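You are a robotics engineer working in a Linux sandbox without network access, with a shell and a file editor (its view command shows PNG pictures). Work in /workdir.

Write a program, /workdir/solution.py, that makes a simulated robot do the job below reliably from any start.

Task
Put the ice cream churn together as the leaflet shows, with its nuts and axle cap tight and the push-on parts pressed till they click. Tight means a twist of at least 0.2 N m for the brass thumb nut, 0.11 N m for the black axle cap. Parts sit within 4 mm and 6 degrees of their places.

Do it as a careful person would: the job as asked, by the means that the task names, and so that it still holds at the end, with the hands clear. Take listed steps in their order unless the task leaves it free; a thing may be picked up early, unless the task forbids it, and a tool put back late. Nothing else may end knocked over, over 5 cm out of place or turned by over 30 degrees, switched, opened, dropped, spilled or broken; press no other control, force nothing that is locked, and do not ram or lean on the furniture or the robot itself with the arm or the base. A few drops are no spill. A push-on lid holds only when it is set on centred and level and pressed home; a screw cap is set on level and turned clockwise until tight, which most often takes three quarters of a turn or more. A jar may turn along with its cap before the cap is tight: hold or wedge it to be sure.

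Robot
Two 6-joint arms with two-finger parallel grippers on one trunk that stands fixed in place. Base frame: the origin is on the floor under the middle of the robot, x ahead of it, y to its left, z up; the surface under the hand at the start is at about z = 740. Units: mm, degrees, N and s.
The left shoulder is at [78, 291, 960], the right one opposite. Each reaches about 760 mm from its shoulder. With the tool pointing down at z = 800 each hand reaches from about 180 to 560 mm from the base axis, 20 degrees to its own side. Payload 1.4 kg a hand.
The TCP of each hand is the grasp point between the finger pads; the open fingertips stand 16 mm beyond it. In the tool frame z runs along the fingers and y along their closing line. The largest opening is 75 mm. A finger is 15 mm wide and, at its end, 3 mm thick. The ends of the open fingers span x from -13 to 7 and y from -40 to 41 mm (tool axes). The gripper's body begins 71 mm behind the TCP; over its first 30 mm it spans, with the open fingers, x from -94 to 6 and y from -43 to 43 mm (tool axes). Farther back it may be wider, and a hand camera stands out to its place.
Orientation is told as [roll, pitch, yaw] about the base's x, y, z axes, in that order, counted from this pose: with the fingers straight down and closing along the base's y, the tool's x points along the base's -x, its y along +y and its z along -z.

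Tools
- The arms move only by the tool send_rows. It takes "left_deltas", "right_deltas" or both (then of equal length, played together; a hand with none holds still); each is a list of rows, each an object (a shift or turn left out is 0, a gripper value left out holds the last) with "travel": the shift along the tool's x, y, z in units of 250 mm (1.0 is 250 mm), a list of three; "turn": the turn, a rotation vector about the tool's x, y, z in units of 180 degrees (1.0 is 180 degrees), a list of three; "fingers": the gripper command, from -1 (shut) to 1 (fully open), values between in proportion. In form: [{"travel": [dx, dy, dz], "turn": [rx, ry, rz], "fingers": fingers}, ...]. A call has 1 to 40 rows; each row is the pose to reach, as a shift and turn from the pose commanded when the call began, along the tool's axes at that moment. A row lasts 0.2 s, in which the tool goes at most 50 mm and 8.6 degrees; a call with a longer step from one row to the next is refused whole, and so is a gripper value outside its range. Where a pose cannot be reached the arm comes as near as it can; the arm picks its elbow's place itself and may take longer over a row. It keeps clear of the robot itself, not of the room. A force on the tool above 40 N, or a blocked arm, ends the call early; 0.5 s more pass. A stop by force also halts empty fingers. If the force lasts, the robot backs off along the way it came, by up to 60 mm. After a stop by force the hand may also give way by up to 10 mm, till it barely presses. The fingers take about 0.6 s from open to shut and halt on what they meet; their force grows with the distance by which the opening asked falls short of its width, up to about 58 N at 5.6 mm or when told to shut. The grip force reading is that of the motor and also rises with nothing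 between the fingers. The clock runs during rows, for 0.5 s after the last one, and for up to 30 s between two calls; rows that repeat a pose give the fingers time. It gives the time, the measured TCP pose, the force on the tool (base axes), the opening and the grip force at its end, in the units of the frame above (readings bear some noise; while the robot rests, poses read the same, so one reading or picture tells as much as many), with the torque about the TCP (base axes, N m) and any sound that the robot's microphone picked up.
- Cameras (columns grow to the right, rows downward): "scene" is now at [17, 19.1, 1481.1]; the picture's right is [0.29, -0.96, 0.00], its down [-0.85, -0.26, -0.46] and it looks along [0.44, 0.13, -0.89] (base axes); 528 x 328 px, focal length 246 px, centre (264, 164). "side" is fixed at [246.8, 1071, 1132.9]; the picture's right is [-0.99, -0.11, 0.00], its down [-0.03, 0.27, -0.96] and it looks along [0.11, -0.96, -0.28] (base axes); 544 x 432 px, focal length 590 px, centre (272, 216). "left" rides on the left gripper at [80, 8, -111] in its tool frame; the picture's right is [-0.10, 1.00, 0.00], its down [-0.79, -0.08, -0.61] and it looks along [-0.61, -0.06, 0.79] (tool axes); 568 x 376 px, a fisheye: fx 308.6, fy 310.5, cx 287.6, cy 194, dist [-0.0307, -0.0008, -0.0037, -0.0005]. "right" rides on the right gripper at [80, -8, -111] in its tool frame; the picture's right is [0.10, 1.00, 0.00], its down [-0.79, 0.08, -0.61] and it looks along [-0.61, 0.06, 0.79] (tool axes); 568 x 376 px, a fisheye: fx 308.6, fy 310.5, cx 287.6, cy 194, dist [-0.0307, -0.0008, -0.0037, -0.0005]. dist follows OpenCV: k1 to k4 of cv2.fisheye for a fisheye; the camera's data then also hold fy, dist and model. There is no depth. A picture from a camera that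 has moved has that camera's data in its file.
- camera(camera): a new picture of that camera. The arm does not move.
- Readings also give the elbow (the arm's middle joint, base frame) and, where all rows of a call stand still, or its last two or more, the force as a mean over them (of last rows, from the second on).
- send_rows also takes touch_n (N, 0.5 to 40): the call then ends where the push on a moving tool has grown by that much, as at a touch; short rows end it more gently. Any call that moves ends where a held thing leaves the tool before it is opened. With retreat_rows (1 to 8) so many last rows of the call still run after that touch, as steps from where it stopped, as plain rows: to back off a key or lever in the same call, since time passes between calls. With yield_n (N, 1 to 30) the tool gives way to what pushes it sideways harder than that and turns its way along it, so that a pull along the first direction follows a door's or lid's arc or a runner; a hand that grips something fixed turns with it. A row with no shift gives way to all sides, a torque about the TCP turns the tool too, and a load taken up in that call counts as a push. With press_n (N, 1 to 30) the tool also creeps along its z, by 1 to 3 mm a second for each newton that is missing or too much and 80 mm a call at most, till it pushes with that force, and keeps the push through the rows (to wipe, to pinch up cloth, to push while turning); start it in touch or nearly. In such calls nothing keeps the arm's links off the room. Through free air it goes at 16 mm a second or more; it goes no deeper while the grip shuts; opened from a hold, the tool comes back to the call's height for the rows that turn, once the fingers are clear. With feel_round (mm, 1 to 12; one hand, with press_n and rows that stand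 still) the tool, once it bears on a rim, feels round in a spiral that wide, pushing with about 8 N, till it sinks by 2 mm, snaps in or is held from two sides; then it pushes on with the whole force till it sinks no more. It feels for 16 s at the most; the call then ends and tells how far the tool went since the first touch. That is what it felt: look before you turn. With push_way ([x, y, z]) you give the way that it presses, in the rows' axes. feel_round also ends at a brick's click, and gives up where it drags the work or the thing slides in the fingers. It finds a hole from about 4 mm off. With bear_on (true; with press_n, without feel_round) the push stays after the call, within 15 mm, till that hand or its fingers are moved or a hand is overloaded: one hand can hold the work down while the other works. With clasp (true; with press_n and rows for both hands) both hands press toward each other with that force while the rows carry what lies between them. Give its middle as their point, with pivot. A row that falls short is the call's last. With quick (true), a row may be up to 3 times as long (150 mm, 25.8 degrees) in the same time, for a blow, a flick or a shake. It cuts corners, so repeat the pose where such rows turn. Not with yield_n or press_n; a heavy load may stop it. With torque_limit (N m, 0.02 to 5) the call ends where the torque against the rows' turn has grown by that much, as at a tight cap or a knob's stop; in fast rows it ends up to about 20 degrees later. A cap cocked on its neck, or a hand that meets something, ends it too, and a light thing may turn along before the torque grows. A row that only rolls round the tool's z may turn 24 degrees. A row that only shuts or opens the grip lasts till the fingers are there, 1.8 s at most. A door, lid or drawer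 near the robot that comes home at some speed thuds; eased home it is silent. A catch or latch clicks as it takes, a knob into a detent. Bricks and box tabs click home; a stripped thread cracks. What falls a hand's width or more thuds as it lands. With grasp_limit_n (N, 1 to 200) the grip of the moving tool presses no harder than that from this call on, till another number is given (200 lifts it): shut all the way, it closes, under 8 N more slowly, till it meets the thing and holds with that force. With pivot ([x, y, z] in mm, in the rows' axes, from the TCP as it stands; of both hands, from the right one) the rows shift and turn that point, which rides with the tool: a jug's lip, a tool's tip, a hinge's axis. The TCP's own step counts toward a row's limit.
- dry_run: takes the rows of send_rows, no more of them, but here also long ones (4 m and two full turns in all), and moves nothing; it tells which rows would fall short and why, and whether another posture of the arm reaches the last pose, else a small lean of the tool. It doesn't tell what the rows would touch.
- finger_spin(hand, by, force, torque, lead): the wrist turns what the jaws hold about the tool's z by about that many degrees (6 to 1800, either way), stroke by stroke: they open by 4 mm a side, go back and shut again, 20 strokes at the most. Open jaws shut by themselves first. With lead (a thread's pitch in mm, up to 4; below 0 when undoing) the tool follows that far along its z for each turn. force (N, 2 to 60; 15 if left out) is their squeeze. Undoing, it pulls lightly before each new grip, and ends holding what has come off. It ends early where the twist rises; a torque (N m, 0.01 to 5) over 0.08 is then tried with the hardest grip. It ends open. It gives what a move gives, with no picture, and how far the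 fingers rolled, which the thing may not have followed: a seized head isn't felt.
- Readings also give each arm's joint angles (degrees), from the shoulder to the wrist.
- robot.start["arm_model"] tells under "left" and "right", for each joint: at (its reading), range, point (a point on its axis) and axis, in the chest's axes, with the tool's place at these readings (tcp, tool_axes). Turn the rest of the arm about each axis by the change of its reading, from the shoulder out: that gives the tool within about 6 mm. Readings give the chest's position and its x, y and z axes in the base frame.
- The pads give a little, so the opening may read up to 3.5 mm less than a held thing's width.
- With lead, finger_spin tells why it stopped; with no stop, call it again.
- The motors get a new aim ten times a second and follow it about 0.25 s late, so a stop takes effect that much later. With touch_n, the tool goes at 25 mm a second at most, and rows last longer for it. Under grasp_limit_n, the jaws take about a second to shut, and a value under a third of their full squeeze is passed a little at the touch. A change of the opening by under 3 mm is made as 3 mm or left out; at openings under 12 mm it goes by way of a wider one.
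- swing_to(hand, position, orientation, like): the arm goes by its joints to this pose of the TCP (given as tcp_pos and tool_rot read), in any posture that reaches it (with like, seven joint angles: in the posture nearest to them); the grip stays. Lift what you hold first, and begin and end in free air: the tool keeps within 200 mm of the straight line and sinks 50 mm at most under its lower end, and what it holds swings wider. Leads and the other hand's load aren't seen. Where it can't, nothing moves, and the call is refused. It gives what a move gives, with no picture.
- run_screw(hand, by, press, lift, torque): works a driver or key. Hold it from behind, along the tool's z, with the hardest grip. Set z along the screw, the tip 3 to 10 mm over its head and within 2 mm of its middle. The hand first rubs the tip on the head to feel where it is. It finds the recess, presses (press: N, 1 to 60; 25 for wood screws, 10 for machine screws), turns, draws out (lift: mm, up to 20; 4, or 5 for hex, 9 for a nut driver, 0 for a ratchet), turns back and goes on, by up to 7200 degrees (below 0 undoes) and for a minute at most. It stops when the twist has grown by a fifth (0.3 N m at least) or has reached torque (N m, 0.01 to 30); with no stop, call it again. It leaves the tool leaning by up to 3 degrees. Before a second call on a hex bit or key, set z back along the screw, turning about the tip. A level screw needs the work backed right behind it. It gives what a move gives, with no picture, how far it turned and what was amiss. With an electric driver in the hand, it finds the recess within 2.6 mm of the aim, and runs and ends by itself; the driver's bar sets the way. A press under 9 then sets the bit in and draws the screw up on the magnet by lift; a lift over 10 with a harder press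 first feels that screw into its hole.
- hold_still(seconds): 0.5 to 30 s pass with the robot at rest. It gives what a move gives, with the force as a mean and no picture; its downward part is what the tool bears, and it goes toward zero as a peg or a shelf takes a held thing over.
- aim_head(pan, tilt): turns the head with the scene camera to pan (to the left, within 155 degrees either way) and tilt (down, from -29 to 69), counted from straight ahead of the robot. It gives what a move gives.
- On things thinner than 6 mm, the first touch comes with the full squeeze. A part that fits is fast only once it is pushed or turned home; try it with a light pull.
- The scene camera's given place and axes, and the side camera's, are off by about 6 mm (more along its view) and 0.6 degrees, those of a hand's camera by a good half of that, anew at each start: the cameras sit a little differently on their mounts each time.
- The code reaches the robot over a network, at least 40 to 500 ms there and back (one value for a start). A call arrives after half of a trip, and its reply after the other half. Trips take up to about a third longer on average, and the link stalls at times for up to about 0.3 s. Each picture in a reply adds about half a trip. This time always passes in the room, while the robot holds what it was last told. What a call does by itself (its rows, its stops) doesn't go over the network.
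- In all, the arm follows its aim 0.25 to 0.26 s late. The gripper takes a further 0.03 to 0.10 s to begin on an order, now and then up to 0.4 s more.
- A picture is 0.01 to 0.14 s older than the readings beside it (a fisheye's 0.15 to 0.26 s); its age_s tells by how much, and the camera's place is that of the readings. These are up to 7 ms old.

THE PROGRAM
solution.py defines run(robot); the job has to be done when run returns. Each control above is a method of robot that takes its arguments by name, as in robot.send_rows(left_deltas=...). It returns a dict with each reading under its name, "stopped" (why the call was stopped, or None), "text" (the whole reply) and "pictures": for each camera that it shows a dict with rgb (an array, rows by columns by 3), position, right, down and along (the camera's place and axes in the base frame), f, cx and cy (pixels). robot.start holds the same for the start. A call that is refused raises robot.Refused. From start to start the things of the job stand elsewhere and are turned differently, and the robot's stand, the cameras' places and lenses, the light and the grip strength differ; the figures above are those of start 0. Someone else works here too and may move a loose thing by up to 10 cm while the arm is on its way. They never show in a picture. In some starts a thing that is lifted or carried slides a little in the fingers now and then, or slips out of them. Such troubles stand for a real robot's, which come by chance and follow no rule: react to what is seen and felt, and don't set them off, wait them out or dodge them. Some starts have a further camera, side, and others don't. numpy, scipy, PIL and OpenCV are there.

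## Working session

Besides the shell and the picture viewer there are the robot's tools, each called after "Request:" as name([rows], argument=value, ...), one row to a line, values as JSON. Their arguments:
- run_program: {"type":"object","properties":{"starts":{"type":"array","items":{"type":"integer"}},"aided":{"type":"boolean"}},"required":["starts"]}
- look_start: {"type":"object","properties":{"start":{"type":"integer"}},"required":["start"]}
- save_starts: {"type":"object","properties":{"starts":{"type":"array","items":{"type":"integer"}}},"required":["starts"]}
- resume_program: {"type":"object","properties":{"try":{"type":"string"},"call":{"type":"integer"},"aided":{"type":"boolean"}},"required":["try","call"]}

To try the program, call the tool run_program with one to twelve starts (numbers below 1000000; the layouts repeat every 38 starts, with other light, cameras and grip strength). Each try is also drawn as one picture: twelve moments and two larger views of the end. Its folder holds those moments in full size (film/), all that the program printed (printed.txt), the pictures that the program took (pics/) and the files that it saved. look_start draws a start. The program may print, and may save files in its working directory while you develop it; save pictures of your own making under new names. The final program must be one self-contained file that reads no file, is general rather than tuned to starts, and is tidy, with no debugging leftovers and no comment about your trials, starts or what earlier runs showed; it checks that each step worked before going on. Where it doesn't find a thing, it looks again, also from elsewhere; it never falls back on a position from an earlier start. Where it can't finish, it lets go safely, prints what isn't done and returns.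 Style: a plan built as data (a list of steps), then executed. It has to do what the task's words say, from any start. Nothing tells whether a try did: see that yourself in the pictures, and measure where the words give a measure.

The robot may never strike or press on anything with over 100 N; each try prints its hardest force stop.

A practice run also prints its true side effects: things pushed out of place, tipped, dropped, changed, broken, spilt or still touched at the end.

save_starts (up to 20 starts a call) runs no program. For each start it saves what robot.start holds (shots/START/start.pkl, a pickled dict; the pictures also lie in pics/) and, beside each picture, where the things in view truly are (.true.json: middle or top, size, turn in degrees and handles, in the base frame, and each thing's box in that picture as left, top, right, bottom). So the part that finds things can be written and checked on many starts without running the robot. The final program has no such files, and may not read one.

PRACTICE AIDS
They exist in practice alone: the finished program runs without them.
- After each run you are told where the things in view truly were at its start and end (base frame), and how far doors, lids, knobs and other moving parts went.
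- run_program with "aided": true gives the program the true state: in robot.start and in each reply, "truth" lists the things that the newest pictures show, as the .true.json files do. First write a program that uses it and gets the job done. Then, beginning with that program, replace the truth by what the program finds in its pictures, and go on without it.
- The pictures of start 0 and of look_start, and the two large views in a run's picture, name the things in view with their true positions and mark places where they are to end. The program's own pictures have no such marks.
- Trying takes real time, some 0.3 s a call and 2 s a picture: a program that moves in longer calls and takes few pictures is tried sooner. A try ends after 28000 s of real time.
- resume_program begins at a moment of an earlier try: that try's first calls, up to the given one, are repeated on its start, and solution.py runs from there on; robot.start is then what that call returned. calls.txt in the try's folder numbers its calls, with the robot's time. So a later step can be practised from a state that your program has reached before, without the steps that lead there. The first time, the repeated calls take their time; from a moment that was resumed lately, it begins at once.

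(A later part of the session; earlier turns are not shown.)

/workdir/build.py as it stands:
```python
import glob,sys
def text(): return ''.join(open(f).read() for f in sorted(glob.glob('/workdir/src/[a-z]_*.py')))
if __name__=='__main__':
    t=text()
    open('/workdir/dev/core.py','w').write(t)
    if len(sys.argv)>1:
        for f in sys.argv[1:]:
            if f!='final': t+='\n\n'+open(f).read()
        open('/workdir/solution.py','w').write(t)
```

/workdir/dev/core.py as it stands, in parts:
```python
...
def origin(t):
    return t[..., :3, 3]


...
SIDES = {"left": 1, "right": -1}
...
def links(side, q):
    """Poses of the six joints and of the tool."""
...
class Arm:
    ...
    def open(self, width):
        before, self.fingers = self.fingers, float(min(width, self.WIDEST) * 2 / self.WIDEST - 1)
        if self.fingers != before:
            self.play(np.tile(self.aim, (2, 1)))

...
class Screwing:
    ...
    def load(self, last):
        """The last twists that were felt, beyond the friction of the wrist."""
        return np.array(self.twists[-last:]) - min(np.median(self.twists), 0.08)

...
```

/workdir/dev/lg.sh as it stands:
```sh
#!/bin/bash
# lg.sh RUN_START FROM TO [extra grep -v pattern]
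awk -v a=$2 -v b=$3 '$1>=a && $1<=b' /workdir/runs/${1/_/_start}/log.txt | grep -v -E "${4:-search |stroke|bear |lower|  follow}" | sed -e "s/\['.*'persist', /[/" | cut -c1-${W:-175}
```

Request:
run_program(starts=[224,225,226,227,228,229,230,231,232,233,234,235], aided=true)

```text
start 224: the program ran to its end; ended at 1879 s after 1033 calls; force stops 0; side effects: none; picture: runs/052_start224/film.png
truly, at the start (base frame, mm): wooden churn pail middle [569.0, -9.0, 815.0], turned -116.0 degrees; cream can middle [637.0, 351.0, 798.0], turned -104.0 degrees; white dasher middle [614.0, 211.0, 818.0], turned -136.0 degrees; can lid middle [527.0, 316.0, 759.0], turned -104.0 degrees; green gear bridge middle [388.0, 289.0, 778.0], turned -94.0 degrees; large yellow gear middle [424.0, -231.0, 762.0], turned 32.0 degrees; brass thumb nut middle [343.0, -201.0, 755.0], turned 147.0 degrees; brass thumb nut middle [531.0, -382.0, 755.0], turned 97.0 degrees; small orange gear middle [385.0, -385.0, 753.0], turned -63.0 degrees; clear gear cover middle [456.0, -326.0, 757.0], turned -83.0 degrees; green crank middle [363.0, -291.0, 760.0], turned 8.0 degrees; black axle cap middle [521.0, -334.0, 756.0], turned -83.0 degrees; red crank grip middle [734.0, -248.0, 751.0], turned -114.0 degrees; blue gear board middle [474.0, -293.0, 745.0], turned -83.0 degrees; grey can board middle [535.0, 314.0, 747.0], turned -104.0 degrees
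truly, at the end (base frame, mm): wooden churn pail middle [390.0, 0.0, 815.0], turned -120.0 degrees; cream can middle [390.0, 1.0, 800.0], turned -136.0 degrees; white dasher middle [391.0, 1.0, 823.0], turned -179.0 degrees; can lid middle [390.0, 1.0, 855.0], turned -155.0 degrees; green gear bridge middle [391.0, 1.0, 895.0], turned 59.0 degrees; large yellow gear middle [410.0, 32.0, 896.0], turned 21.0 degrees; brass thumb nut middle [435.0, 78.0, 885.0], turned 21.0 degrees; brass thumb nut middle [346.0, -78.0, 885.0], turned -39.0 degrees; small orange gear middle [391.0, 1.0, 887.0], turned -42.0 degrees; clear gear cover middle [402.0, 20.0, 888.0], turned 59.0 degrees; green crank middle [434.0, 17.0, 910.0], turned 58.0 degrees; black axle cap middle [409.0, 32.0, 919.0], turned -40.0 degrees; red crank grip middle [461.0, 0.0, 927.0], turned -84.0 degrees; blue gear board middle [474.0, -293.0, 745.0], turned -83.0 degrees
The churn is put together.

start 225: the program ran to its end; ended at 1831 s after 998 calls; force stops 0; side effects: none; picture: runs/052_start225/film.png
truly, at the start (base frame, mm): wooden churn pail middle [515.0, 25.0, 815.0], turned 131.0 degrees; cream can middle [655.0, 343.0, 790.0], turned 34.0 degrees; white dasher middle [530.0, 299.0, 817.0], turned -87.0 degrees; can lid middle [468.0, 429.0, 759.0], turned 120.0 degrees; green gear bridge middle [337.0, 348.0, 780.0], turned -87.0 degrees; large yellow gear middle [437.0, -206.0, 762.0], turned -96.0 degrees; brass thumb nut middle [346.0, -179.0, 755.0], turned 134.0 degrees; brass thumb nut middle [326.0, -334.0, 755.0], turned -18.0 degrees; small orange gear middle [352.0, -383.0, 753.0], turned 116.0 degrees; clear gear cover middle [420.0, -315.0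, 757.0], turned -90.0 degrees; green crank middle [497.0, -237.0, 760.0], turned 0.0 degrees; black axle cap middle [560.0, -383.0, 756.0], turned -70.0 degrees; red crank grip middle [531.0, -300.0, 760.0], turned -20.0 degrees; blue gear board middle [442.0, -284.0, 745.0], turned -90.0 degrees; grey can board middle [436.0, 354.0, 747.0], turned -87.0 degrees
truly, at the end (base frame, mm): wooden churn pail middle [385.0, -4.0, 815.0], turned 128.0 degrees; cream can middle [384.0, -4.0, 800.0], turned 3.0 degrees; white dasher middle [384.0, -5.0, 823.0], turned -161.0 degrees; can lid middle [384.0, -4.0, 855.0], turned 32.0 degrees; green gear bridge middle [385.0, -3.0, 895.0], turned 128.0 degrees; large yellow gear middle [363.0, 25.0, 896.0], turned -113.0 degrees; brass thumb nut middle [441.0, -75.0, 885.0], turned 41.0 degrees; brass thumb nut middle [330.0, 66.0, 885.0], turned 173.0 degrees; small orange gear middle [384.0, -5.0, 887.0], turned 138.0 degrees; clear gear cover middle [371.0, 14.0, 888.0], turned 128.0 degrees; green crank middle [385.0, 44.0, 910.0], turned 131.0 degrees; black axle cap middle [363.0, 25.0, 919.0], turned 34.0 degrees; red crank grip middle [409.0, 64.0, 927.0], turned 102.0 degrees; grey can board middle [436.0, 354.0, 747.0], turned -87.0 degrees; blue gear board middle [442.0, -284.0, 745.0], turned -90.0 degrees
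The churn is put together.

start 226: the program ran to its end; ended at 2005 s after 1002 calls; force stops 0; side effects: none; picture: runs/052_start226/film.png
truly, at the start (base frame, mm): wooden churn pail middle [586.0, 109.0, 815.0], turned 117.0 degrees; cream can middle [599.0, 491.0, 799.0], turned 92.0 degrees; white dasher middle [577.0, 396.0, 817.0], turned -94.0 degrees; can lid middle [484.0, 464.0, 759.0], turned -94.0 degrees; green gear bridge middle [393.0, 471.0, 780.0], turned -94.0 degrees; large yellow gear middle [457.0, -126.0, 762.0], turned -94.0 degrees; brass thumb nut middle [411.0, -82.0, 755.0], turned -179.0 degrees; brass thumb nut middle [359.0, -194.0, 755.0], turned -118.0 degrees; small orange gear middle [353.0, -93.0, 753.0], turned 108.0 degrees; clear gear cover middle [452.0, -225.0, 757.0], turned -94.0 degrees; green crank middle [535.0, -153.0, 760.0], turned -4.0 degrees; black axle cap middle [529.0, -301.0, 756.0], turned 32.0 degrees; red crank grip middle [691.0, -173.0, 751.0], turned 26.0 degrees; grey can board middle [493.0, 463.0, 747.0], turned -94.0 degrees; blue gear board middle [477.0, -195.0, 745.0], turned -94.0 degrees
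truly, at the end (base frame, mm): wooden churn pail middle [392.0, 71.0, 815.0], turned 55.0 degrees; cream can middle [391.0, 71.0, 800.0], turned 62.0 degrees; white dasher middle [390.0, 71.0, 823.0], turned -140.0 degrees; can lid middle [391.0, 72.0, 855.0], turned -158.0 degrees; green gear bridge middle [391.0, 71.0, 895.0], turned 55.0 degrees; large yellow gear middle [412.0, 101.0, 896.0], turned -49.0 degrees; brass thumb nut middle [443.0, 145.0, 885.0], turned 33.0 degrees; brass thumb nut middle [341.0, -3.0, 885.0], turned 75.0 degrees; small orange gear middle [390.0, 71.0, 887.0], turned 121.0 degrees; clear gear cover middle [404.0, 89.0, 888.0], turned 55.0 degrees; green crank middle [436.0, 84.0, 910.0], turned 56.0 degrees; black axle cap middle [412.0, 100.0, 919.0], turned 7.0 degrees; red crank grip middle [462.0, 66.0, 927.0], turned -21.0 degrees; grey can board middle [493.0, 463.0, 747.0], turned -94.0 degrees
crank: the crank has moved
The churn is put together.

start 227: the program ran to its end; ended at 2107 s after 1073 calls; force stops 0; side effects: none; picture: runs/052_start227/film.png
truly, at the start (base frame, mm): wooden churn pail middle [484.0, 172.0, 815.0], turned -24.0 degrees; cream can middle [626.0, 523.0, 798.0], turned -87.0 degrees; white dasher middle [650.0, 413.0, 818.0], turned -103.0 degrees; can lid middle [531.0, 457.0, 759.0], turned -87.0 degrees; green gear bridge middle [440.0, 452.0, 780.0], turned -87.0 degrees; large yellow gear middle [470.0, -57.0, 762.0], turned -90.0 degrees; brass thumb nut middle [388.0, -29.0, 755.0], turned -84.0 degrees; brass thumb nut middle [334.0, -56.0, 750.0], turned -83.0 degrees; small orange gear middle [374.0, -117.0, 753.0], turned -92.0 degrees; clear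 gear cover middle [475.0, -174.0, 757.0], turned 90.0 degrees; green crank middle [550.0, -79.0, 760.0], turned 0.0 degrees; black axle cap middle [383.0, -228.0, 756.0], turned -65.0 degrees; red crank grip middle [694.0, -65.0, 752.0], turned 75.0 degrees; blue gear board middle [495.0, -125.0, 745.0], turned -90.0 degrees
truly, at the end (base frame, mm): wooden churn pail middle [380.0, 121.0, 815.0], turned 34.0 degrees; cream can middle [379.0, 120.0, 800.0], turned -81.0 degrees; white dasher middle [378.0, 120.0, 823.0], turned 170.0 degrees; can lid middle [378.0, 120.0, 855.0], turned 23.0 degrees; green gear bridge middle [379.0, 121.0, 895.0], turned -146.0 degrees; large yellow gear middle [349.0, 101.0, 896.0], turned 151.0 degrees; brass thumb nut middle [305.0, 70.0, 885.0], turned -134.0 degrees; brass thumb nut middle [455.0, 171.0, 885.0], turned -19.0 degrees; small orange gear middle [378.0, 120.0, 887.0], turned -60.0 degrees; clear gear cover middle [360.0, 109.0, 888.0], turned -146.0 degrees; green crank middle [334.0, 125.0, 910.0], turned -149.0 degrees; black axle cap middle [349.0, 101.0, 919.0], turned 16.0 degrees; red crank grip middle [318.0, 153.0, 927.0], turned 128.0 degrees; grey can board middle [539.0, 458.0, 747.0], turned -87.0 degrees
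grip: the grip has moved
grip: the right arm was stopped: out of reach
The churn is put together.

start 228: the program ran to its end; ended at 1951 s after 992 calls; force stops 0; side effects: none; picture: runs/052_start228/film.png
truly, at the start (base frame, mm): wooden churn pail middle [435.0, 212.0, 815.0], turned 180.0 degrees; cream can middle [454.0, 529.0, 798.0], turned -80.0 degrees; white dasher middle [475.0, 411.0, 817.0], turned -80.0 degrees; can lid middle [368.0, 453.0, 759.0], turned -80.0 degrees; green gear bridge middle [236.0, 437.0, 775.0], turned -81.0 degrees; large yellow gear middle [225.0, -57.0, 762.0], turned -121.0 degrees; brass thumb nut middle [210.0, -155.0, 755.0], turned -61.0 degrees; brass thumb nut middle [261.0, -256.0, 750.0], turned -64.0 degrees; small orange gear middle [453.0, -222.0, 753.0], turned 144.0 degrees; clear gear cover middle [312.0, -157.0, 757.0], turned 85.0 degrees; green crank middle [392.0, -75.0, 760.0], turned 2.0 degrees; black axle cap middle [395.0, -182.0, 756.0], turned -88.0 degrees; red crank grip middle [594.0, -170.0, 752.0], turned -159.0 degrees; blue gear board middle [338.0, -123.0, 745.0], turned -88.0 degrees; grey can board middle [376.0, 454.0, 747.0], turned -80.0 degrees
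truly, at the end (base frame, mm): wooden churn pail middle [303.0, 99.0, 815.0], turned 180.0 degrees; cream can middle [304.0, 99.0, 800.0], turned 179.0 degrees; white dasher middle [303.0, 100.0, 823.0], turned -134.0 degrees; can lid middle [304.0, 100.0, 855.0], turned -139.0 degrees; green gear bridge middle [303.0, 100.0, 895.0], turned 0.0 degrees; large yellow gear middle [339.0, 100.0, 896.0], turned -1.0 degrees; brass thumb nut middle [213.0, 100.0, 885.0], turned 69.0 degrees; brass thumb nut middle [393.0, 99.0, 885.0], turned 134.0 degrees; small orange gear middle [303.0, 100.0, 887.0], turned 32.0 degrees; clear gear cover middle [325.0, 100.0, 888.0], turned 0.0 degrees; green crank middle [341.0, 72.0, 910.0], turned 3.0 degrees; black axle cap middle [339.0, 100.0, 919.0], turned -87.0 degrees; red crank grip middle [342.0, 40.0, 927.0], turned -169.0 degrees; grey can board middle [376.0, 454.0, 747.0], turned -80.0 degrees; blue gear board middle [338.0, -123.0, 745.0], turned -88.0 degrees
The churn is put together.

start 229: the program ran to its end; ended at 2090 s after 1164 calls; force stops 0; side effects: none; picture: runs/052_start229/film.png
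truly, at the start (base frame, mm): wooden churn pail middle [404.0, 84.0, 815.0], turned 110.0 degrees; cream can middle [601.0, 352.0, 794.0], turned 167.0 degrees; white dasher middle [483.0, 308.0, 817.0], turned -102.0 degrees; can lid middle [399.0, 387.0, 759.0], turned -102.0 degrees; green gear bridge middle [313.0, 439.0, 780.0], turned 83.0 degrees; large yellow gear middle [316.0, -224.0, 762.0], turned 75.0 degrees; brass thumb nut middle [440.0, -424.0, 750.0], turned -77.0 degrees; brass thumb nut middle [263.0, -232.0, 755.0], turned 5.0 degrees; small orange gear middle [282.0, -363.0, 753.0], turned -6.0 degrees; clear gear cover middle [382.0, -312.0, 757.0], turned 105.0 degrees; green crank middle [457.0, -245.0, 760.0], turned 4.0 degrees; black axle cap middle [309.0, -306.0, 756.0], turned -41.0 degrees; red crank grip middle [494.0, -335.0, 760.0], turned 84.0 degrees; grey can board middle [407.0, 385.0, 747.0], turned -102.0 degrees; blue gear board middle [406.0, -296.0, 745.0], turned -86.0 degrees
truly, at the end (base frame, mm): wooden churn pail middle [371.0, 62.0, 815.0], turned 113.0 degrees; cream can middle [371.0, 61.0, 800.0], turned 168.0 degrees; white dasher middle [372.0, 61.0, 823.0], turned -141.0 degrees; can lid middle [371.0, 61.0, 855.0], turned 156.0 degrees; green gear bridge middle [370.0, 63.0, 895.0], turned -67.0 degrees; large yellow gear middle [383.0, 29.0, 896.0], turned 36.0 degrees; brass thumb nut middle [405.0, -21.0, 885.0], turned -2.0 degrees; brass thumb nut middle [336.0, 145.0, 885.0], turned 163.0 degrees; small orange gear middle [372.0, 61.0, 887.0], turned -51.0 degrees; clear gear cover middle [378.0, 42.0, 888.0], turned -67.0 degrees; green crank middle [357.0, 18.0, 910.0], turned -66.0 degrees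; black axle cap middle [383.0, 29.0, 919.0], turned -28.0 degrees; red crank grip middle [328.0, 5.0, 927.0], turned 165.0 degrees; grey can board middle [407.0, 385.0, 747.0], turned -102.0 degrees; blue gear board middle [406.0, -296.0, 745.0], turned -86.0 degrees
bridge: the left arm was stopped: stopped in row 6 (left hand): the held thing left the tool; the commanded pose is now the measured one
cap: the cap has moved
The churn is put together.

start 230: the program ran to its end; ended at 2338 s after 1125 calls; force stops 0; side effects: none; picture: runs/052_start230/film.png
truly, at the start (base frame, mm): wooden churn pail middle [449.0, 106.0, 815.0], turned -16.0 degrees; cream can middle [545.0, 486.0, 798.0], turned -85.0 degrees; white dasher middle [610.0, 276.0, 809.0], turned -115.0 degrees; can lid middle [442.0, 477.0, 759.0], turned 3.0 degrees; green gear bridge middle [361.0, 411.0, 780.0], turned -85.0 degrees; large yellow gear middle [420.0, -107.0, 762.0], turned -90.0 degrees; brass thumb nut middle [313.0, -104.0, 755.0], turned 140.0 degrees; brass thumb nut middle [419.0, -44.0, 750.0], turned 21.0 degrees; small orange gear middle [328.0, -278.0, 753.0], turned -111.0 degrees; clear gear cover middle [423.0, -206.0, 757.0], turned -90.0 degrees; green crank middle [500.0, -128.0, 760.0], turned 0.0 degrees; black axle cap middle [349.0, -229.0, 756.0], turned -85.0 degrees; red crank grip middle [511.0, -231.0, 760.0], turned -108.0 degrees; blue gear board middle [445.0, -175.0, 745.0], turned -90.0 degrees; grey can board middle [461.0, 419.0, 747.0], turned -85.0 degrees
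truly, at the end (base frame, mm): wooden churn pail middle [337.0, 69.0, 815.0], turned -21.0 degrees; cream can middle [336.0, 69.0, 800.0], turned -144.0 degrees; white dasher middle [336.0, 69.0, 823.0], turned -156.0 degrees; can lid middle [336.0, 69.0, 855.0], turned 105.0 degrees; green gear bridge middle [336.0, 69.0, 895.0], turned 159.0 degrees; large yellow gear middle [303.0, 82.0, 896.0], turned 134.0 degrees; brass thumb nut middle [253.0, 101.0, 885.0], turned -2.0 degrees; brass thumb nut middle [421.0, 37.0, 885.0], turned 17.0 degrees; small orange gear middle [336.0, 69.0, 887.0], turned 130.0 degrees; clear gear cover middle [316.0, 77.0, 888.0], turned 159.0 degrees; green crank middle [314.0, 109.0, 910.0], turned 158.0 degrees; black axle cap middle [303.0, 82.0, 919.0], turned 135.0 degrees; red crank grip middle [325.0, 138.0, 927.0], turned 160.0 degrees; grey can board middle [461.0, 419.0, 747.0], turned -85.0 degrees; blue gear board middle [445.0, -175.0, 745.0], turned -90.0 degrees
dasher: the dasher is stuck
cover: the right arm was stopped: stopped in row 6 (right hand): the held thing left the tool; the commanded pose is now the measured one
grip: the fingers did not get to the grip
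grip: the grip has moved
The churn is put together.

start 231: the program ran to its end; ended at 2022 s after 971 calls; force stops 0; side effects: none; picture: runs/052_start231/film.png
truly, at the start (base frame, mm): wooden churn pail middle [520.0, 18.0, 815.0], turned 21.0 degrees; cream can middle [522.0, 391.0, 798.0], turned -90.0 degrees; white dasher middle [683.0, 308.0, 809.0], turned 73.0 degrees; can lid middle [406.0, 286.0, 759.0], turned 93.0 degrees; green gear bridge middle [289.0, 232.0, 776.0], turned -81.0 degrees; large yellow gear middle [379.0, -186.0, 762.0], turned -33.0 degrees; brass thumb nut middle [285.0, -306.0, 750.0], turned -108.0 degrees; brass thumb nut middle [456.0, -176.0, 755.0], turned -76.0 degrees; small orange gear middle [324.0, -244.0, 753.0], turned 10.0 degrees; clear gear cover middle [423.0, -306.0, 757.0], turned -90.0 degrees; green crank middle [500.0, -261.0, 760.0], turned -12.0 degrees; black axle cap middle [504.0, -351.0, 756.0], turned -109.0 degrees; red crank grip middle [527.0, -139.0, 756.0], turned 61.0 degrees; blue gear board middle [445.0, -275.0, 745.0], turned -90.0 degrees; grey can board middle [431.0, 331.0, 747.0], turned -90.0 degrees
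truly, at the end (base frame, mm): wooden churn pail middle [394.0, -8.0, 815.0], turned 22.0 degrees; cream can middle [393.0, -8.0, 800.0], turned -156.0 degrees; white dasher middle [393.0, -9.0, 823.0], turned 67.0 degrees; can lid middle [392.0, -8.0, 855.0], turned -126.0 degrees; green gear bridge middle [394.0, -8.0, 895.0], turned -159.0 degrees; large yellow gear middle [360.0, -21.0, 896.0], turned -56.0 degrees; brass thumb nut middle [310.0, -41.0, 885.0], turned 175.0 degrees; brass thumb nut middle [478.0, 25.0, 885.0], turned -143.0 degrees; small orange gear middle [393.0, -9.0, 887.0], turned -13.0 degrees; clear gear cover middle [373.0, -16.0, 888.0], turned -159.0 degrees; green crank middle [350.0, 6.0, 910.0], turned -159.0 degrees; black axle cap middle [360.0, -21.0, 919.0], turned 100.0 degrees; red crank grip middle [338.0, 36.0, 927.0], turned 154.0 degrees; grey can board middle [431.0, 331.0, 747.0], turned -90.0 degrees; blue gear board middle [445.0, -275.0, 745.0], turned -90.0 degrees
The churn is put together.

start 232: the program ran to its end; ended at 2108 s after 1085 calls; force stops 0; side effects: none; picture: runs/052_start232/film.png
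truly, at the start (base frame, mm): wooden churn pail middle [525.0, 164.0, 815.0], turned -7.0 degrees; cream can middle [624.0, 487.0, 798.0], turned -92.0 degrees; white dasher middle [778.0, 451.0, 809.0], turned 123.0 degrees; can lid middle [569.0, 359.0, 759.0], turned -9.0 degrees; green gear bridge middle [434.0, 473.0, 777.0], turned 174.0 degrees; large yellow gear middle [526.0, -39.0, 762.0], turned 103.0 degrees; brass thumb nut middle [455.0, -188.0, 755.0], turned 172.0 degrees; brass thumb nut middle [458.0, -38.0, 755.0], turned 131.0 degrees; small orange gear middle [438.0, -250.0, 753.0], turned 85.0 degrees; clear gear cover middle [530.0, -161.0, 757.0], turned -77.0 degrees; green crank middle [587.0, -68.0, 760.0], turned 13.0 degrees; black axle cap middle [447.0, -92.0, 756.0], turned -124.0 degrees; red crank grip middle [647.0, -10.0, 759.0], turned -45.0 degrees; grey can board middle [532.0, 430.0, 747.0], turned -92.0 degrees
truly, at the end (base frame, mm): wooden churn pail middle [437.0, 110.0, 815.0], turned 35.0 degrees; cream can middle [437.0, 111.0, 800.0], turned -139.0 degrees; white dasher middle [435.0, 110.0, 823.0], turned 109.0 degrees; can lid middle [436.0, 111.0, 855.0], turned -36.0 degrees; green gear bridge middle [436.0, 110.0, 895.0], turned -145.0 degrees; large yellow gear middle [406.0, 89.0, 896.0], turned 61.0 degrees; brass thumb nut middle [511.0, 161.0, 885.0], turned -124.0 degrees; brass thumb nut middle [364.0, 58.0, 885.0], turned 113.0 degrees; small orange gear middle [435.0, 110.0, 887.0], turned -37.0 degrees; clear gear cover middle [418.0, 97.0, 888.0], turned -145.0 degrees; green crank middle [390.0, 112.0, 910.0], turned -145.0 degrees; black axle cap middle [406.0, 89.0, 919.0], turned -178.0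 degrees; red crank grip middle [371.0, 139.0, 927.0], turned 63.0 degrees; grey can board middle [532.0, 430.0, 747.0], turned -92.0 degrees
The churn is put together.

start 233: the program ran to its end; ended at 1960 s after 1053 calls; force stops 0; side effects: none; picture: runs/052_start233/film.png
truly, at the start (base frame, mm): wooden churn pail middle [401.0, 103.0, 815.0], turned -115.0 degrees; cream can middle [466.0, 512.0, 798.0], turned -81.0 degrees; white dasher middle [558.0, 309.0, 809.0], turned -52.0 degrees; can lid middle [379.0, 438.0, 759.0], turned -81.0 degrees; green gear bridge middle [279.0, 376.0, 779.0], turned -78.0 degrees; large yellow gear middle [277.0, -248.0, 762.0], turned 67.0 degrees; brass thumb nut middle [243.0, -150.0, 755.0], turned -151.0 degrees; brass thumb nut middle [293.0, -168.0, 755.0], turned 169.0 degrees; small orange gear middle [415.0, -244.0, 753.0], turned 49.0 degrees; clear gear cover middle [354.0, -239.0, 757.0], turned -92.0 degrees; green crank middle [434.0, -164.0, 760.0], turned -2.0 degrees; black axle cap middle [431.0, -298.0, 756.0], turned 80.0 degrees; red crank grip middle [584.0, -58.0, 751.0], turned 73.0 degrees; blue gear board middle [377.0, -209.0, 745.0], turned -92.0 degrees; grey can board middle [387.0, 439.0, 747.0], turned -81.0 degrees
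truly, at the end (base frame, mm): wooden churn pail middle [355.0, 56.0, 815.0], turned -117.0 degrees; cream can middle [355.0, 57.0, 800.0], turned -166.0 degrees; white dasher middle [354.0, 56.0, 823.0], turned -102.0 degrees; can lid middle [354.0, 57.0, 855.0], turned -130.0 degrees; green gear bridge middle [355.0, 57.0, 895.0], turned 63.0 degrees; large yellow gear middle [371.0, 89.0, 896.0], turned -108.0 degrees; brass thumb nut middle [314.0, -25.0, 885.0], turned -85.0 degrees; brass thumb nut middle [396.0, 136.0, 885.0], turned -172.0 degrees; small orange gear middle [354.0, 56.0, 887.0], turned 59.0 degrees; clear gear cover middle [365.0, 77.0, 888.0], turned 63.0 degrees; green crank middle [396.0, 75.0, 910.0], turned 61.0 degrees; black axle cap middle [371.0, 89.0, 919.0], turned 164.0 degrees; red crank grip middle [424.0, 59.0, 927.0], turned -150.0 degrees; grey can board middle [387.0, 439.0, 747.0], turned -81.0 degrees; blue gear board middle [377.0, -209.0, 745.0], turned -92.0 degrees
grip: the fingers did not get to the grip
The churn is put together.

start 234: the program ran to its end; ended at 2020 s after 1045 calls; force stops 0; side effects: none; picture: runs/052_start234/film.png
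truly, at the start (base frame, mm): wooden churn pail middle [397.0, 111.0, 815.0], turned 31.0 degrees; cream can middle [487.0, 473.0, 799.0], turned 98.0 degrees; white dasher middle [467.0, 353.0, 817.0], turned 8.0 degrees; can lid middle [369.0, 408.0, 759.0], turned -95.0 degrees; green gear bridge middle [220.0, 482.0, 774.0], turned -81.0 degrees; large yellow gear middle [309.0, -181.0, 762.0], turned -86.0 degrees; brass thumb nut middle [448.0, -339.0, 755.0], turned 156.0 degrees; brass thumb nut middle [211.0, -263.0, 755.0], turned -141.0 degrees; small orange gear middle [243.0, -319.0, 753.0], turned -86.0 degrees; clear gear cover middle [319.0, -280.0, 757.0], turned -86.0 degrees; green crank middle [397.0, -156.0, 760.0], turned -99.0 degrees; black axle cap middle [398.0, -304.0, 756.0], turned -86.0 degrees; red crank grip middle [538.0, -99.0, 751.0], turned 22.0 degrees; grey can board middle [377.0, 408.0, 747.0], turned -95.0 degrees; blue gear board middle [339.0, -248.0, 745.0], turned -86.0 degrees
truly, at the end (base frame, mm): wooden churn pail middle [364.0, 92.0, 815.0], turned 36.0 degrees; cream can middle [363.0, 94.0, 800.0], turned 35.0 degrees; white dasher middle [363.0, 93.0, 823.0], turned -39.0 degrees; can lid middle [363.0, 93.0, 855.0], turned 23.0 degrees; green gear bridge middle [365.0, 92.0, 895.0], turned 36.0 degrees; large yellow gear middle [393.0, 113.0, 896.0], turned -51.0 degrees; brass thumb nut middle [292.0, 39.0, 885.0], turned 24.0 degrees; brass thumb nut middle [436.0, 146.0, 885.0], turned 55.0 degrees; small orange gear middle [363.0, 93.0, 887.0], turned 129.0 degrees; clear gear cover middle [382.0, 105.0, 888.0], turned 37.0 degrees; green crank middle [411.0, 90.0, 910.0], turned 37.0 degrees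; black axle cap middle [394.0, 113.0, 919.0], turned 2.0 degrees; red crank grip middle [430.0, 64.0, 927.0], turned -90.0 degrees; grey can board middle [377.0, 408.0, 747.0], turned -95.0 degrees; blue gear board middle [339.0, -247.0, 745.0], turned -86.0 degrees
bridge: the left arm was stopped: stopped in row 8 (left hand): the held thing left the tool; the commanded pose is now the measured one
The churn is put together.

start 235: the program ran to its end; ended at 1842 s after 1008 calls; force stops 0; side effects: none; picture: runs/052_start235/film.png
truly, at the start (base frame, mm): wooden churn pail middle [370.0, 183.0, 815.0], turned -79.0 degrees; cream can middle [535.0, 554.0, 798.0], turned -108.0 degrees; white dasher middle [506.0, 428.0, 817.0], turned 140.0 degrees; can lid middle [423.0, 527.0, 759.0], turned -108.0 degrees; green gear bridge middle [325.0, 597.0, 780.0], turned 73.0 degrees; large yellow gear middle [372.0, -86.0, 762.0], turned -95.0 degrees; brass thumb nut middle [236.0, 0.0, 747.0], turned -5.0 degrees; brass thumb nut middle [303.0, -40.0, 755.0], turned -140.0 degrees; small orange gear middle [283.0, -245.0, 753.0], turned -147.0 degrees; clear gear cover middle [367.0, -185.0, 757.0], turned -95.0 degrees; green crank middle [450.0, -114.0, 760.0], turned -5.0 degrees; black axle cap middle [441.0, -220.0, 756.0], turned -95.0 degrees; red crank grip middle [526.0, -121.0, 761.0], turned 174.0 degrees; blue gear board middle [391.0, -156.0, 745.0], turned -95.0 degrees; grey can board middle [431.0, 525.0, 747.0], turned -108.0 degrees
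truly, at the end (base frame, mm): wooden churn pail middle [310.0, 124.0, 815.0], turned -114.0 degrees; cream can middle [310.0, 125.0, 800.0], turned 140.0 degrees; white dasher middle [310.0, 124.0, 823.0], turned 81.0 degrees; can lid middle [309.0, 124.0, 855.0], turned -101.0 degrees; green gear bridge middle [310.0, 124.0, 895.0], turned 66.0 degrees; large yellow gear middle [324.0, 156.0, 896.0], turned -74.0 degrees; brass thumb nut middle [274.0, 41.0, 885.0], turned -55.0 degrees; brass thumb nut middle [346.0, 206.0, 885.0], turned -149.0 degrees; small orange gear middle [310.0, 124.0, 887.0], turned 107.0 degrees; clear gear cover middle [319.0, 144.0, 888.0], turned 66.0 degrees; green crank middle [350.0, 145.0, 910.0], turned 66.0 degrees; black axle cap middle [324.0, 157.0, 919.0], turned -93.0 degrees; red crank grip middle [380.0, 131.0, 927.0], turned 108.0 degrees; grey can board middle [431.0, 525.0, 747.0], turned -108.0 degrees; blue gear board middle [391.0, -155.0, 745.0], turned -95.0 degrees
The churn is put together.
```

```bash
cd /workdir; for s in 227 230 233; do echo "--- $s"; grep -v -E "search |stroke|  follow" runs/052_start$s/log.txt | grep -B5 -A4 -E "!! trouble the (right arm was stopped: out|dasher is stuck|fingers did not)" | sed -e "s/\['.*'persist', /[/" | cut -c1-200; done
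```

```text
--- 227
 995  1943   lower 9.0 [-0.6 -0.8  4.9 -0.1]
1003  1963   poke aim [-0.  0.  0.] got [  0.1   1.6 -14.4  -0.5] tilt 1.9 m 0.29/0.38 T(322 155 928 y133 t2)
1004  1966    bear 4 [321.7 155.6 907.6] [0.6, -0.3, 4.8] 22.1
1005  1968    bear 7 [321.2 156.1 905.4] [-0.9, 2.8, 9.1] 22.1
1006  1969       said ["right hand out of reach, approached as far as the arm can: row 1 (row 1: the arm would meet the robot's body; short by 3.0 mm and 1.0 degrees)"]
1008  1971 !! trouble the right arm was stopped: out of reach ['run', 'push_home', 'press', 'bear', 'glide', '_logplay', 'play']
1008  1971  recover
1011  1980 !! trouble the grip sits badly in the fingers ['recover', 'free_hands', 'set_aside', 'put_down', 'easiest']
1011  1980 !! trouble the grip sits badly in the fingers ['recover', 'free_hands', 'set_aside', 'put_down', 'easiest']
1016  1990    bear 1.5 [387.2 -76.4 757.5] [-1.0, 0.4, 1.3] 21.8
--- 230
 152   313  picked [ 0.6  0.2  0.3  4.5 -0.3 14.8] far -2.1 m 0.28
 152   313 == fit dasher cpu 35
 154   318  approach dasher (337.9 69.8 935.3 y21 t1.5 m0.52) T(338 69 934 y-159 t2) drift [-0.8  0.4 -0.5 -0.  -0.1 -0.2] q [ 43.   7. 101.  47.  96.  23.]
 155   321   lower 9.0 [ 1.4  0.8 11.2 -0.2]
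 163   341   poke aim [0.1 0.1 0. ] got [ -0.9  -0.9 -10.5  -0.6] tilt 1.3 m 0.52/0.50 T(337 69 909 y-156 t1)
 171   364 !! trouble the dasher is stuck ['persist', 'carry_out', 'run', 'push_home', 'lower']
 171   364  recover
 177   383    bear 1.5 [300.3 670.9 767. ] [0.1, -1.5, 4.3] 6.9
 177   383  release dasher (299.8 670.1 835.9 y150 t0.8 m0.52) T(305 665 812 y-39 t4)
 188   402  churn 0.47 pail (335.5 70.2 814.9 y160 t0.3 m0.49) T(338 70 815 y-20 t0)
--
1023  2101    bear 1.5 [ 358.2 -153.6  762.3] [0.1, -0.3, 4.3] 21.9
1023  2101  release grip (345.2 -140.5 762.4 y-135 t89.7 m0.43) T(346 -139 760 y-141 t92)
1026  2106  plan left cost 4.8 hold (0, 0, 20) tilt 40 direct
1034  2125  inspect grip (349.4 -142.2 756.4 y-135 t91.1 m0.49) T(348 -138 760 y-124 t88)
1034  2125  plan left cost 4.8 hold (0, 0, 20) tilt 75 relay [ 358.07 -153.1   759.99]
1045  2162 !! trouble the fingers did not get to the grip ['persist', 'carry_out', 'fetch', 'pick', 'take_hold']
1045  2162  recover
1045  2162  release None
1055  2179  churn 0.34 pail (335.1 69.2 815.1 y159 t0.2 m0.47) T(337 69 815 y-21 t0) cap (301.1 82.1 919.7 y159 t0.0 m0.35) T(303 82 919 y135 t0)
1055  2179 == 11 grip cpu 121
--- 233
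 943  1672  churn 0.39 pail (355.2 56.1 814.6 y63 t0.1 m0.52) T(355 56 815 y-117 t0) cap (371.1 90.0 919.1 y63 t0.0 m0.37) T(371 89 919 y164 t0)
 943  1672 == 11 grip cpu 73
 943  1672  plan right cost 5.4 hold (0, 0, 20) tilt 115 relay [ 286.9  -183.07  759.99]
 951  1711  inspect grip (583.1 -59.0 751.1 y69 t88.5 m0.48) T(584 -58 751 y73 t89)
 951  1711  plan right cost 5.6 hold (0, 0, 20) tilt 100 relay [ 286.9  -183.07  759.99]
 962  1746 !! trouble the fingers did not get to the grip ['persist', 'carry_out', 'fetch', 'pick', 'take_hold']
 962  1746  recover
 962  1746  release None
 972  1766  churn 0.46 pail (354.6 54.9 815.0 y63 t0.2 m0.56) T(355 56 815 y-117 t0) cap (370.9 88.9 919.1 y63 t0.0 m0.30) T(371 89 919 y164 t0)
 972  1766 == 11 grip cpu 109
```

```bash
cd /workdir && python3 build.py && cat > dev/t81.py <<'EOF'
import sys,pickle,glob; sys.path.insert(0,'/workdir/dev')
from core import *
np.set_printoptions(precision=1,suppress=True,linewidth=200)
def plays(run):
    f=open(run+'/plays.pkl','rb')
    try:
        while 1: yield pickle.load(f)
    except EOFError: pass
for run in sorted(glob.glob('/workdir/runs/0[345]*')):
    try: P=list(plays(run))
    except Exception: continue
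    for i,e in enumerate(P):
        if 'out of reach' in e['text'] or (run.endswith('052_start227') and 1003<=e['n']<=1008):
            F=links(SIDES[e['h']],e['aim'])
            print(run[-12:],e['n'],e['h'],e['by'][:3],e['q'],e['aim'],[origin(f) for f in F[2:]],e['text'].partition('out of reach')[2][35:110].split('\n')[0])
EOF
python3 dev/t81.py | tail -20
```

```text
052_start227 1004 right ['glide', 'bear', 'g'] [ 82.3  50.6  65.5  54.4 146.1 -92.2] [ 82.3  52.6  66.8  55.7 141.2 -91.7] [array([  90.8,  -72.3, 1120.3]), array([ 123.4,  168.3, 1052.1]), array([124.2, 174.6, 978.4]), array([124.2, 174.6, 978.4]), array([281. , 160.7, 909. ])] 
052_start227 1005 right ['glide', 'bear', 'g'] [ 82.4  50.7  65.8  53.8 145.9 -91.8] [ 82.3  53.6  68.   55.2 137.8 -91.4] [array([  91.3,  -69.6, 1116.6]), array([ 123.7,  168.4, 1039.4]), array([124.2, 172.5, 965.5]), array([124.2, 172.5, 965.5]), array([276.3, 157.4, 886.5])] 
052_start227 1008 right ['glide', 'bear', 'g'] [ 82.4  50.8  65.   54.8 147.2 -91.2] [ 82.4  50.6  66.1  53.3 146.  -91.9] [array([  89.8,  -78.1, 1127.7]), array([ 122.5,  165.6, 1071.3]), array([124.2, 178.3, 998.5]), array([124.2, 178.3, 998.5]), array([286.7, 167.8, 943.1])] 
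```

```bash
cd /workdir && grep -h "out of reach, appr" runs/0[345]*/log.txt | cut -c1-200 | sort | uniq | tail; grep -c "did not get" runs/0[345]*/log.txt | grep -v ":0" | wc -l; grep -h -o "did not get to the [a-z ]*" runs/03[7-9]*/log.txt runs/045*/log.txt runs/052*/log.txt | sort | uniq -c; W=200 dev/lg.sh 052_227 975 996 'said|search'
```

```text
 103   195       said ["left hand out of reach, approached as far as the arm can: row 1 (row 1: the arm can't take that pose from this posture; short by 0.0 mm and 4.0 degrees)", 'heard: thud']
 480  1077       said ["right hand out of reach, approached as far as the arm can: row 3 (row 3: the arm can't take that pose from this posture; short by 10.0 mm and 1.0 degrees)"]
 922  2901       said ["left hand out of reach, approached as far as the arm can: row 10 (row 10: the arm would meet the robot's body; short by 5.0 mm and 2.0 degrees)"]
 924  2904       said ["left hand out of reach, approached as far as the arm can: row 2 (row 2: the arm would meet the robot's body; short by 8.0 mm and 1.0 degrees)"]
 974  1777       said ["left hand out of reach, approached as far as the arm can: row 12 (row 12: the arm would meet the robot's body; short by 7.0 mm and 4.0 degrees)"]
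1006  1969       said ["right hand out of reach, approached as far as the arm can: row 1 (row 1: the arm would meet the robot's body; short by 3.0 mm and 1.0 degrees)"]
21
      2 did not get to the can 
      6 did not get to the grip 
      1 did not get to the small gear 
 976  1904  plan right cost 6.4 hold (0, 0, 20) tilt 55 direct
 983  1916  inspect grip (388.3 -93.9 759.5 y-4 t78.4 m0.38) T(390 -95 760 y2 t88)
 983  1916  plan right cost 5.3 hold (0, 0, 20) tilt 50 direct
 989  1930  hold grip (388.2 -93.8 759.6 y-4 t79.1 m0.38) T(389 -95 759 y1 t88) lock 0.29 off [-0.45 -0.21  0.37] 21.8
 991  1932  picked [-0.7 -0.2  0.3  0.5 -4.1  1.1] far 0.4 m 0.42
 991  1932 == fit grip cpu 140
 994  1940     follow [ 1.1  0.1  0.8 -0.1 -4.9 -0.2] m 0.43
 994  1940  approach grip (328.2 153.8 956.6 y69 t5.2 m0.43) T(328 154 955 y133 t5) drift [ 2.  -0.2  1.2 -0.1  0.3 -0.1] q [ 81.  48.  62.  59. 143. -94.]
 995  1943   lower 9.0 [-0.6 -0.8  4.9 -0.1]
```

```bash
cd /workdir && python3 build.py final && cp solution.py final_053.py && grep -n -i -E "truth|pickle|open\(['\"]|debug|trial|import " solution.py; sed -n 1,12p solution.py; wc solution.py
```

```text
8:import contextlib
9:import itertools
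10:from dataclasses import dataclass
11:from functools import cache, cached_property
13:import cv2
14:import numpy as np
15:from scipy.spatial.transform import Rotation
"""Puts the ice cream churn together.

The hands' cameras look the table over, which finds the parts and calibrates the arms. Then each step of
PLAN (near the end of this file) is carried out: the part is measured from close by, picked up, measured
in the fingers, felt onto its seat, pressed till it clicks or screwed till it is tight, and checked.
"""

import contextlib
import itertools
from dataclasses import dataclass
from functools import cache, cached_property

  2315  13855 110360 solution.py
```

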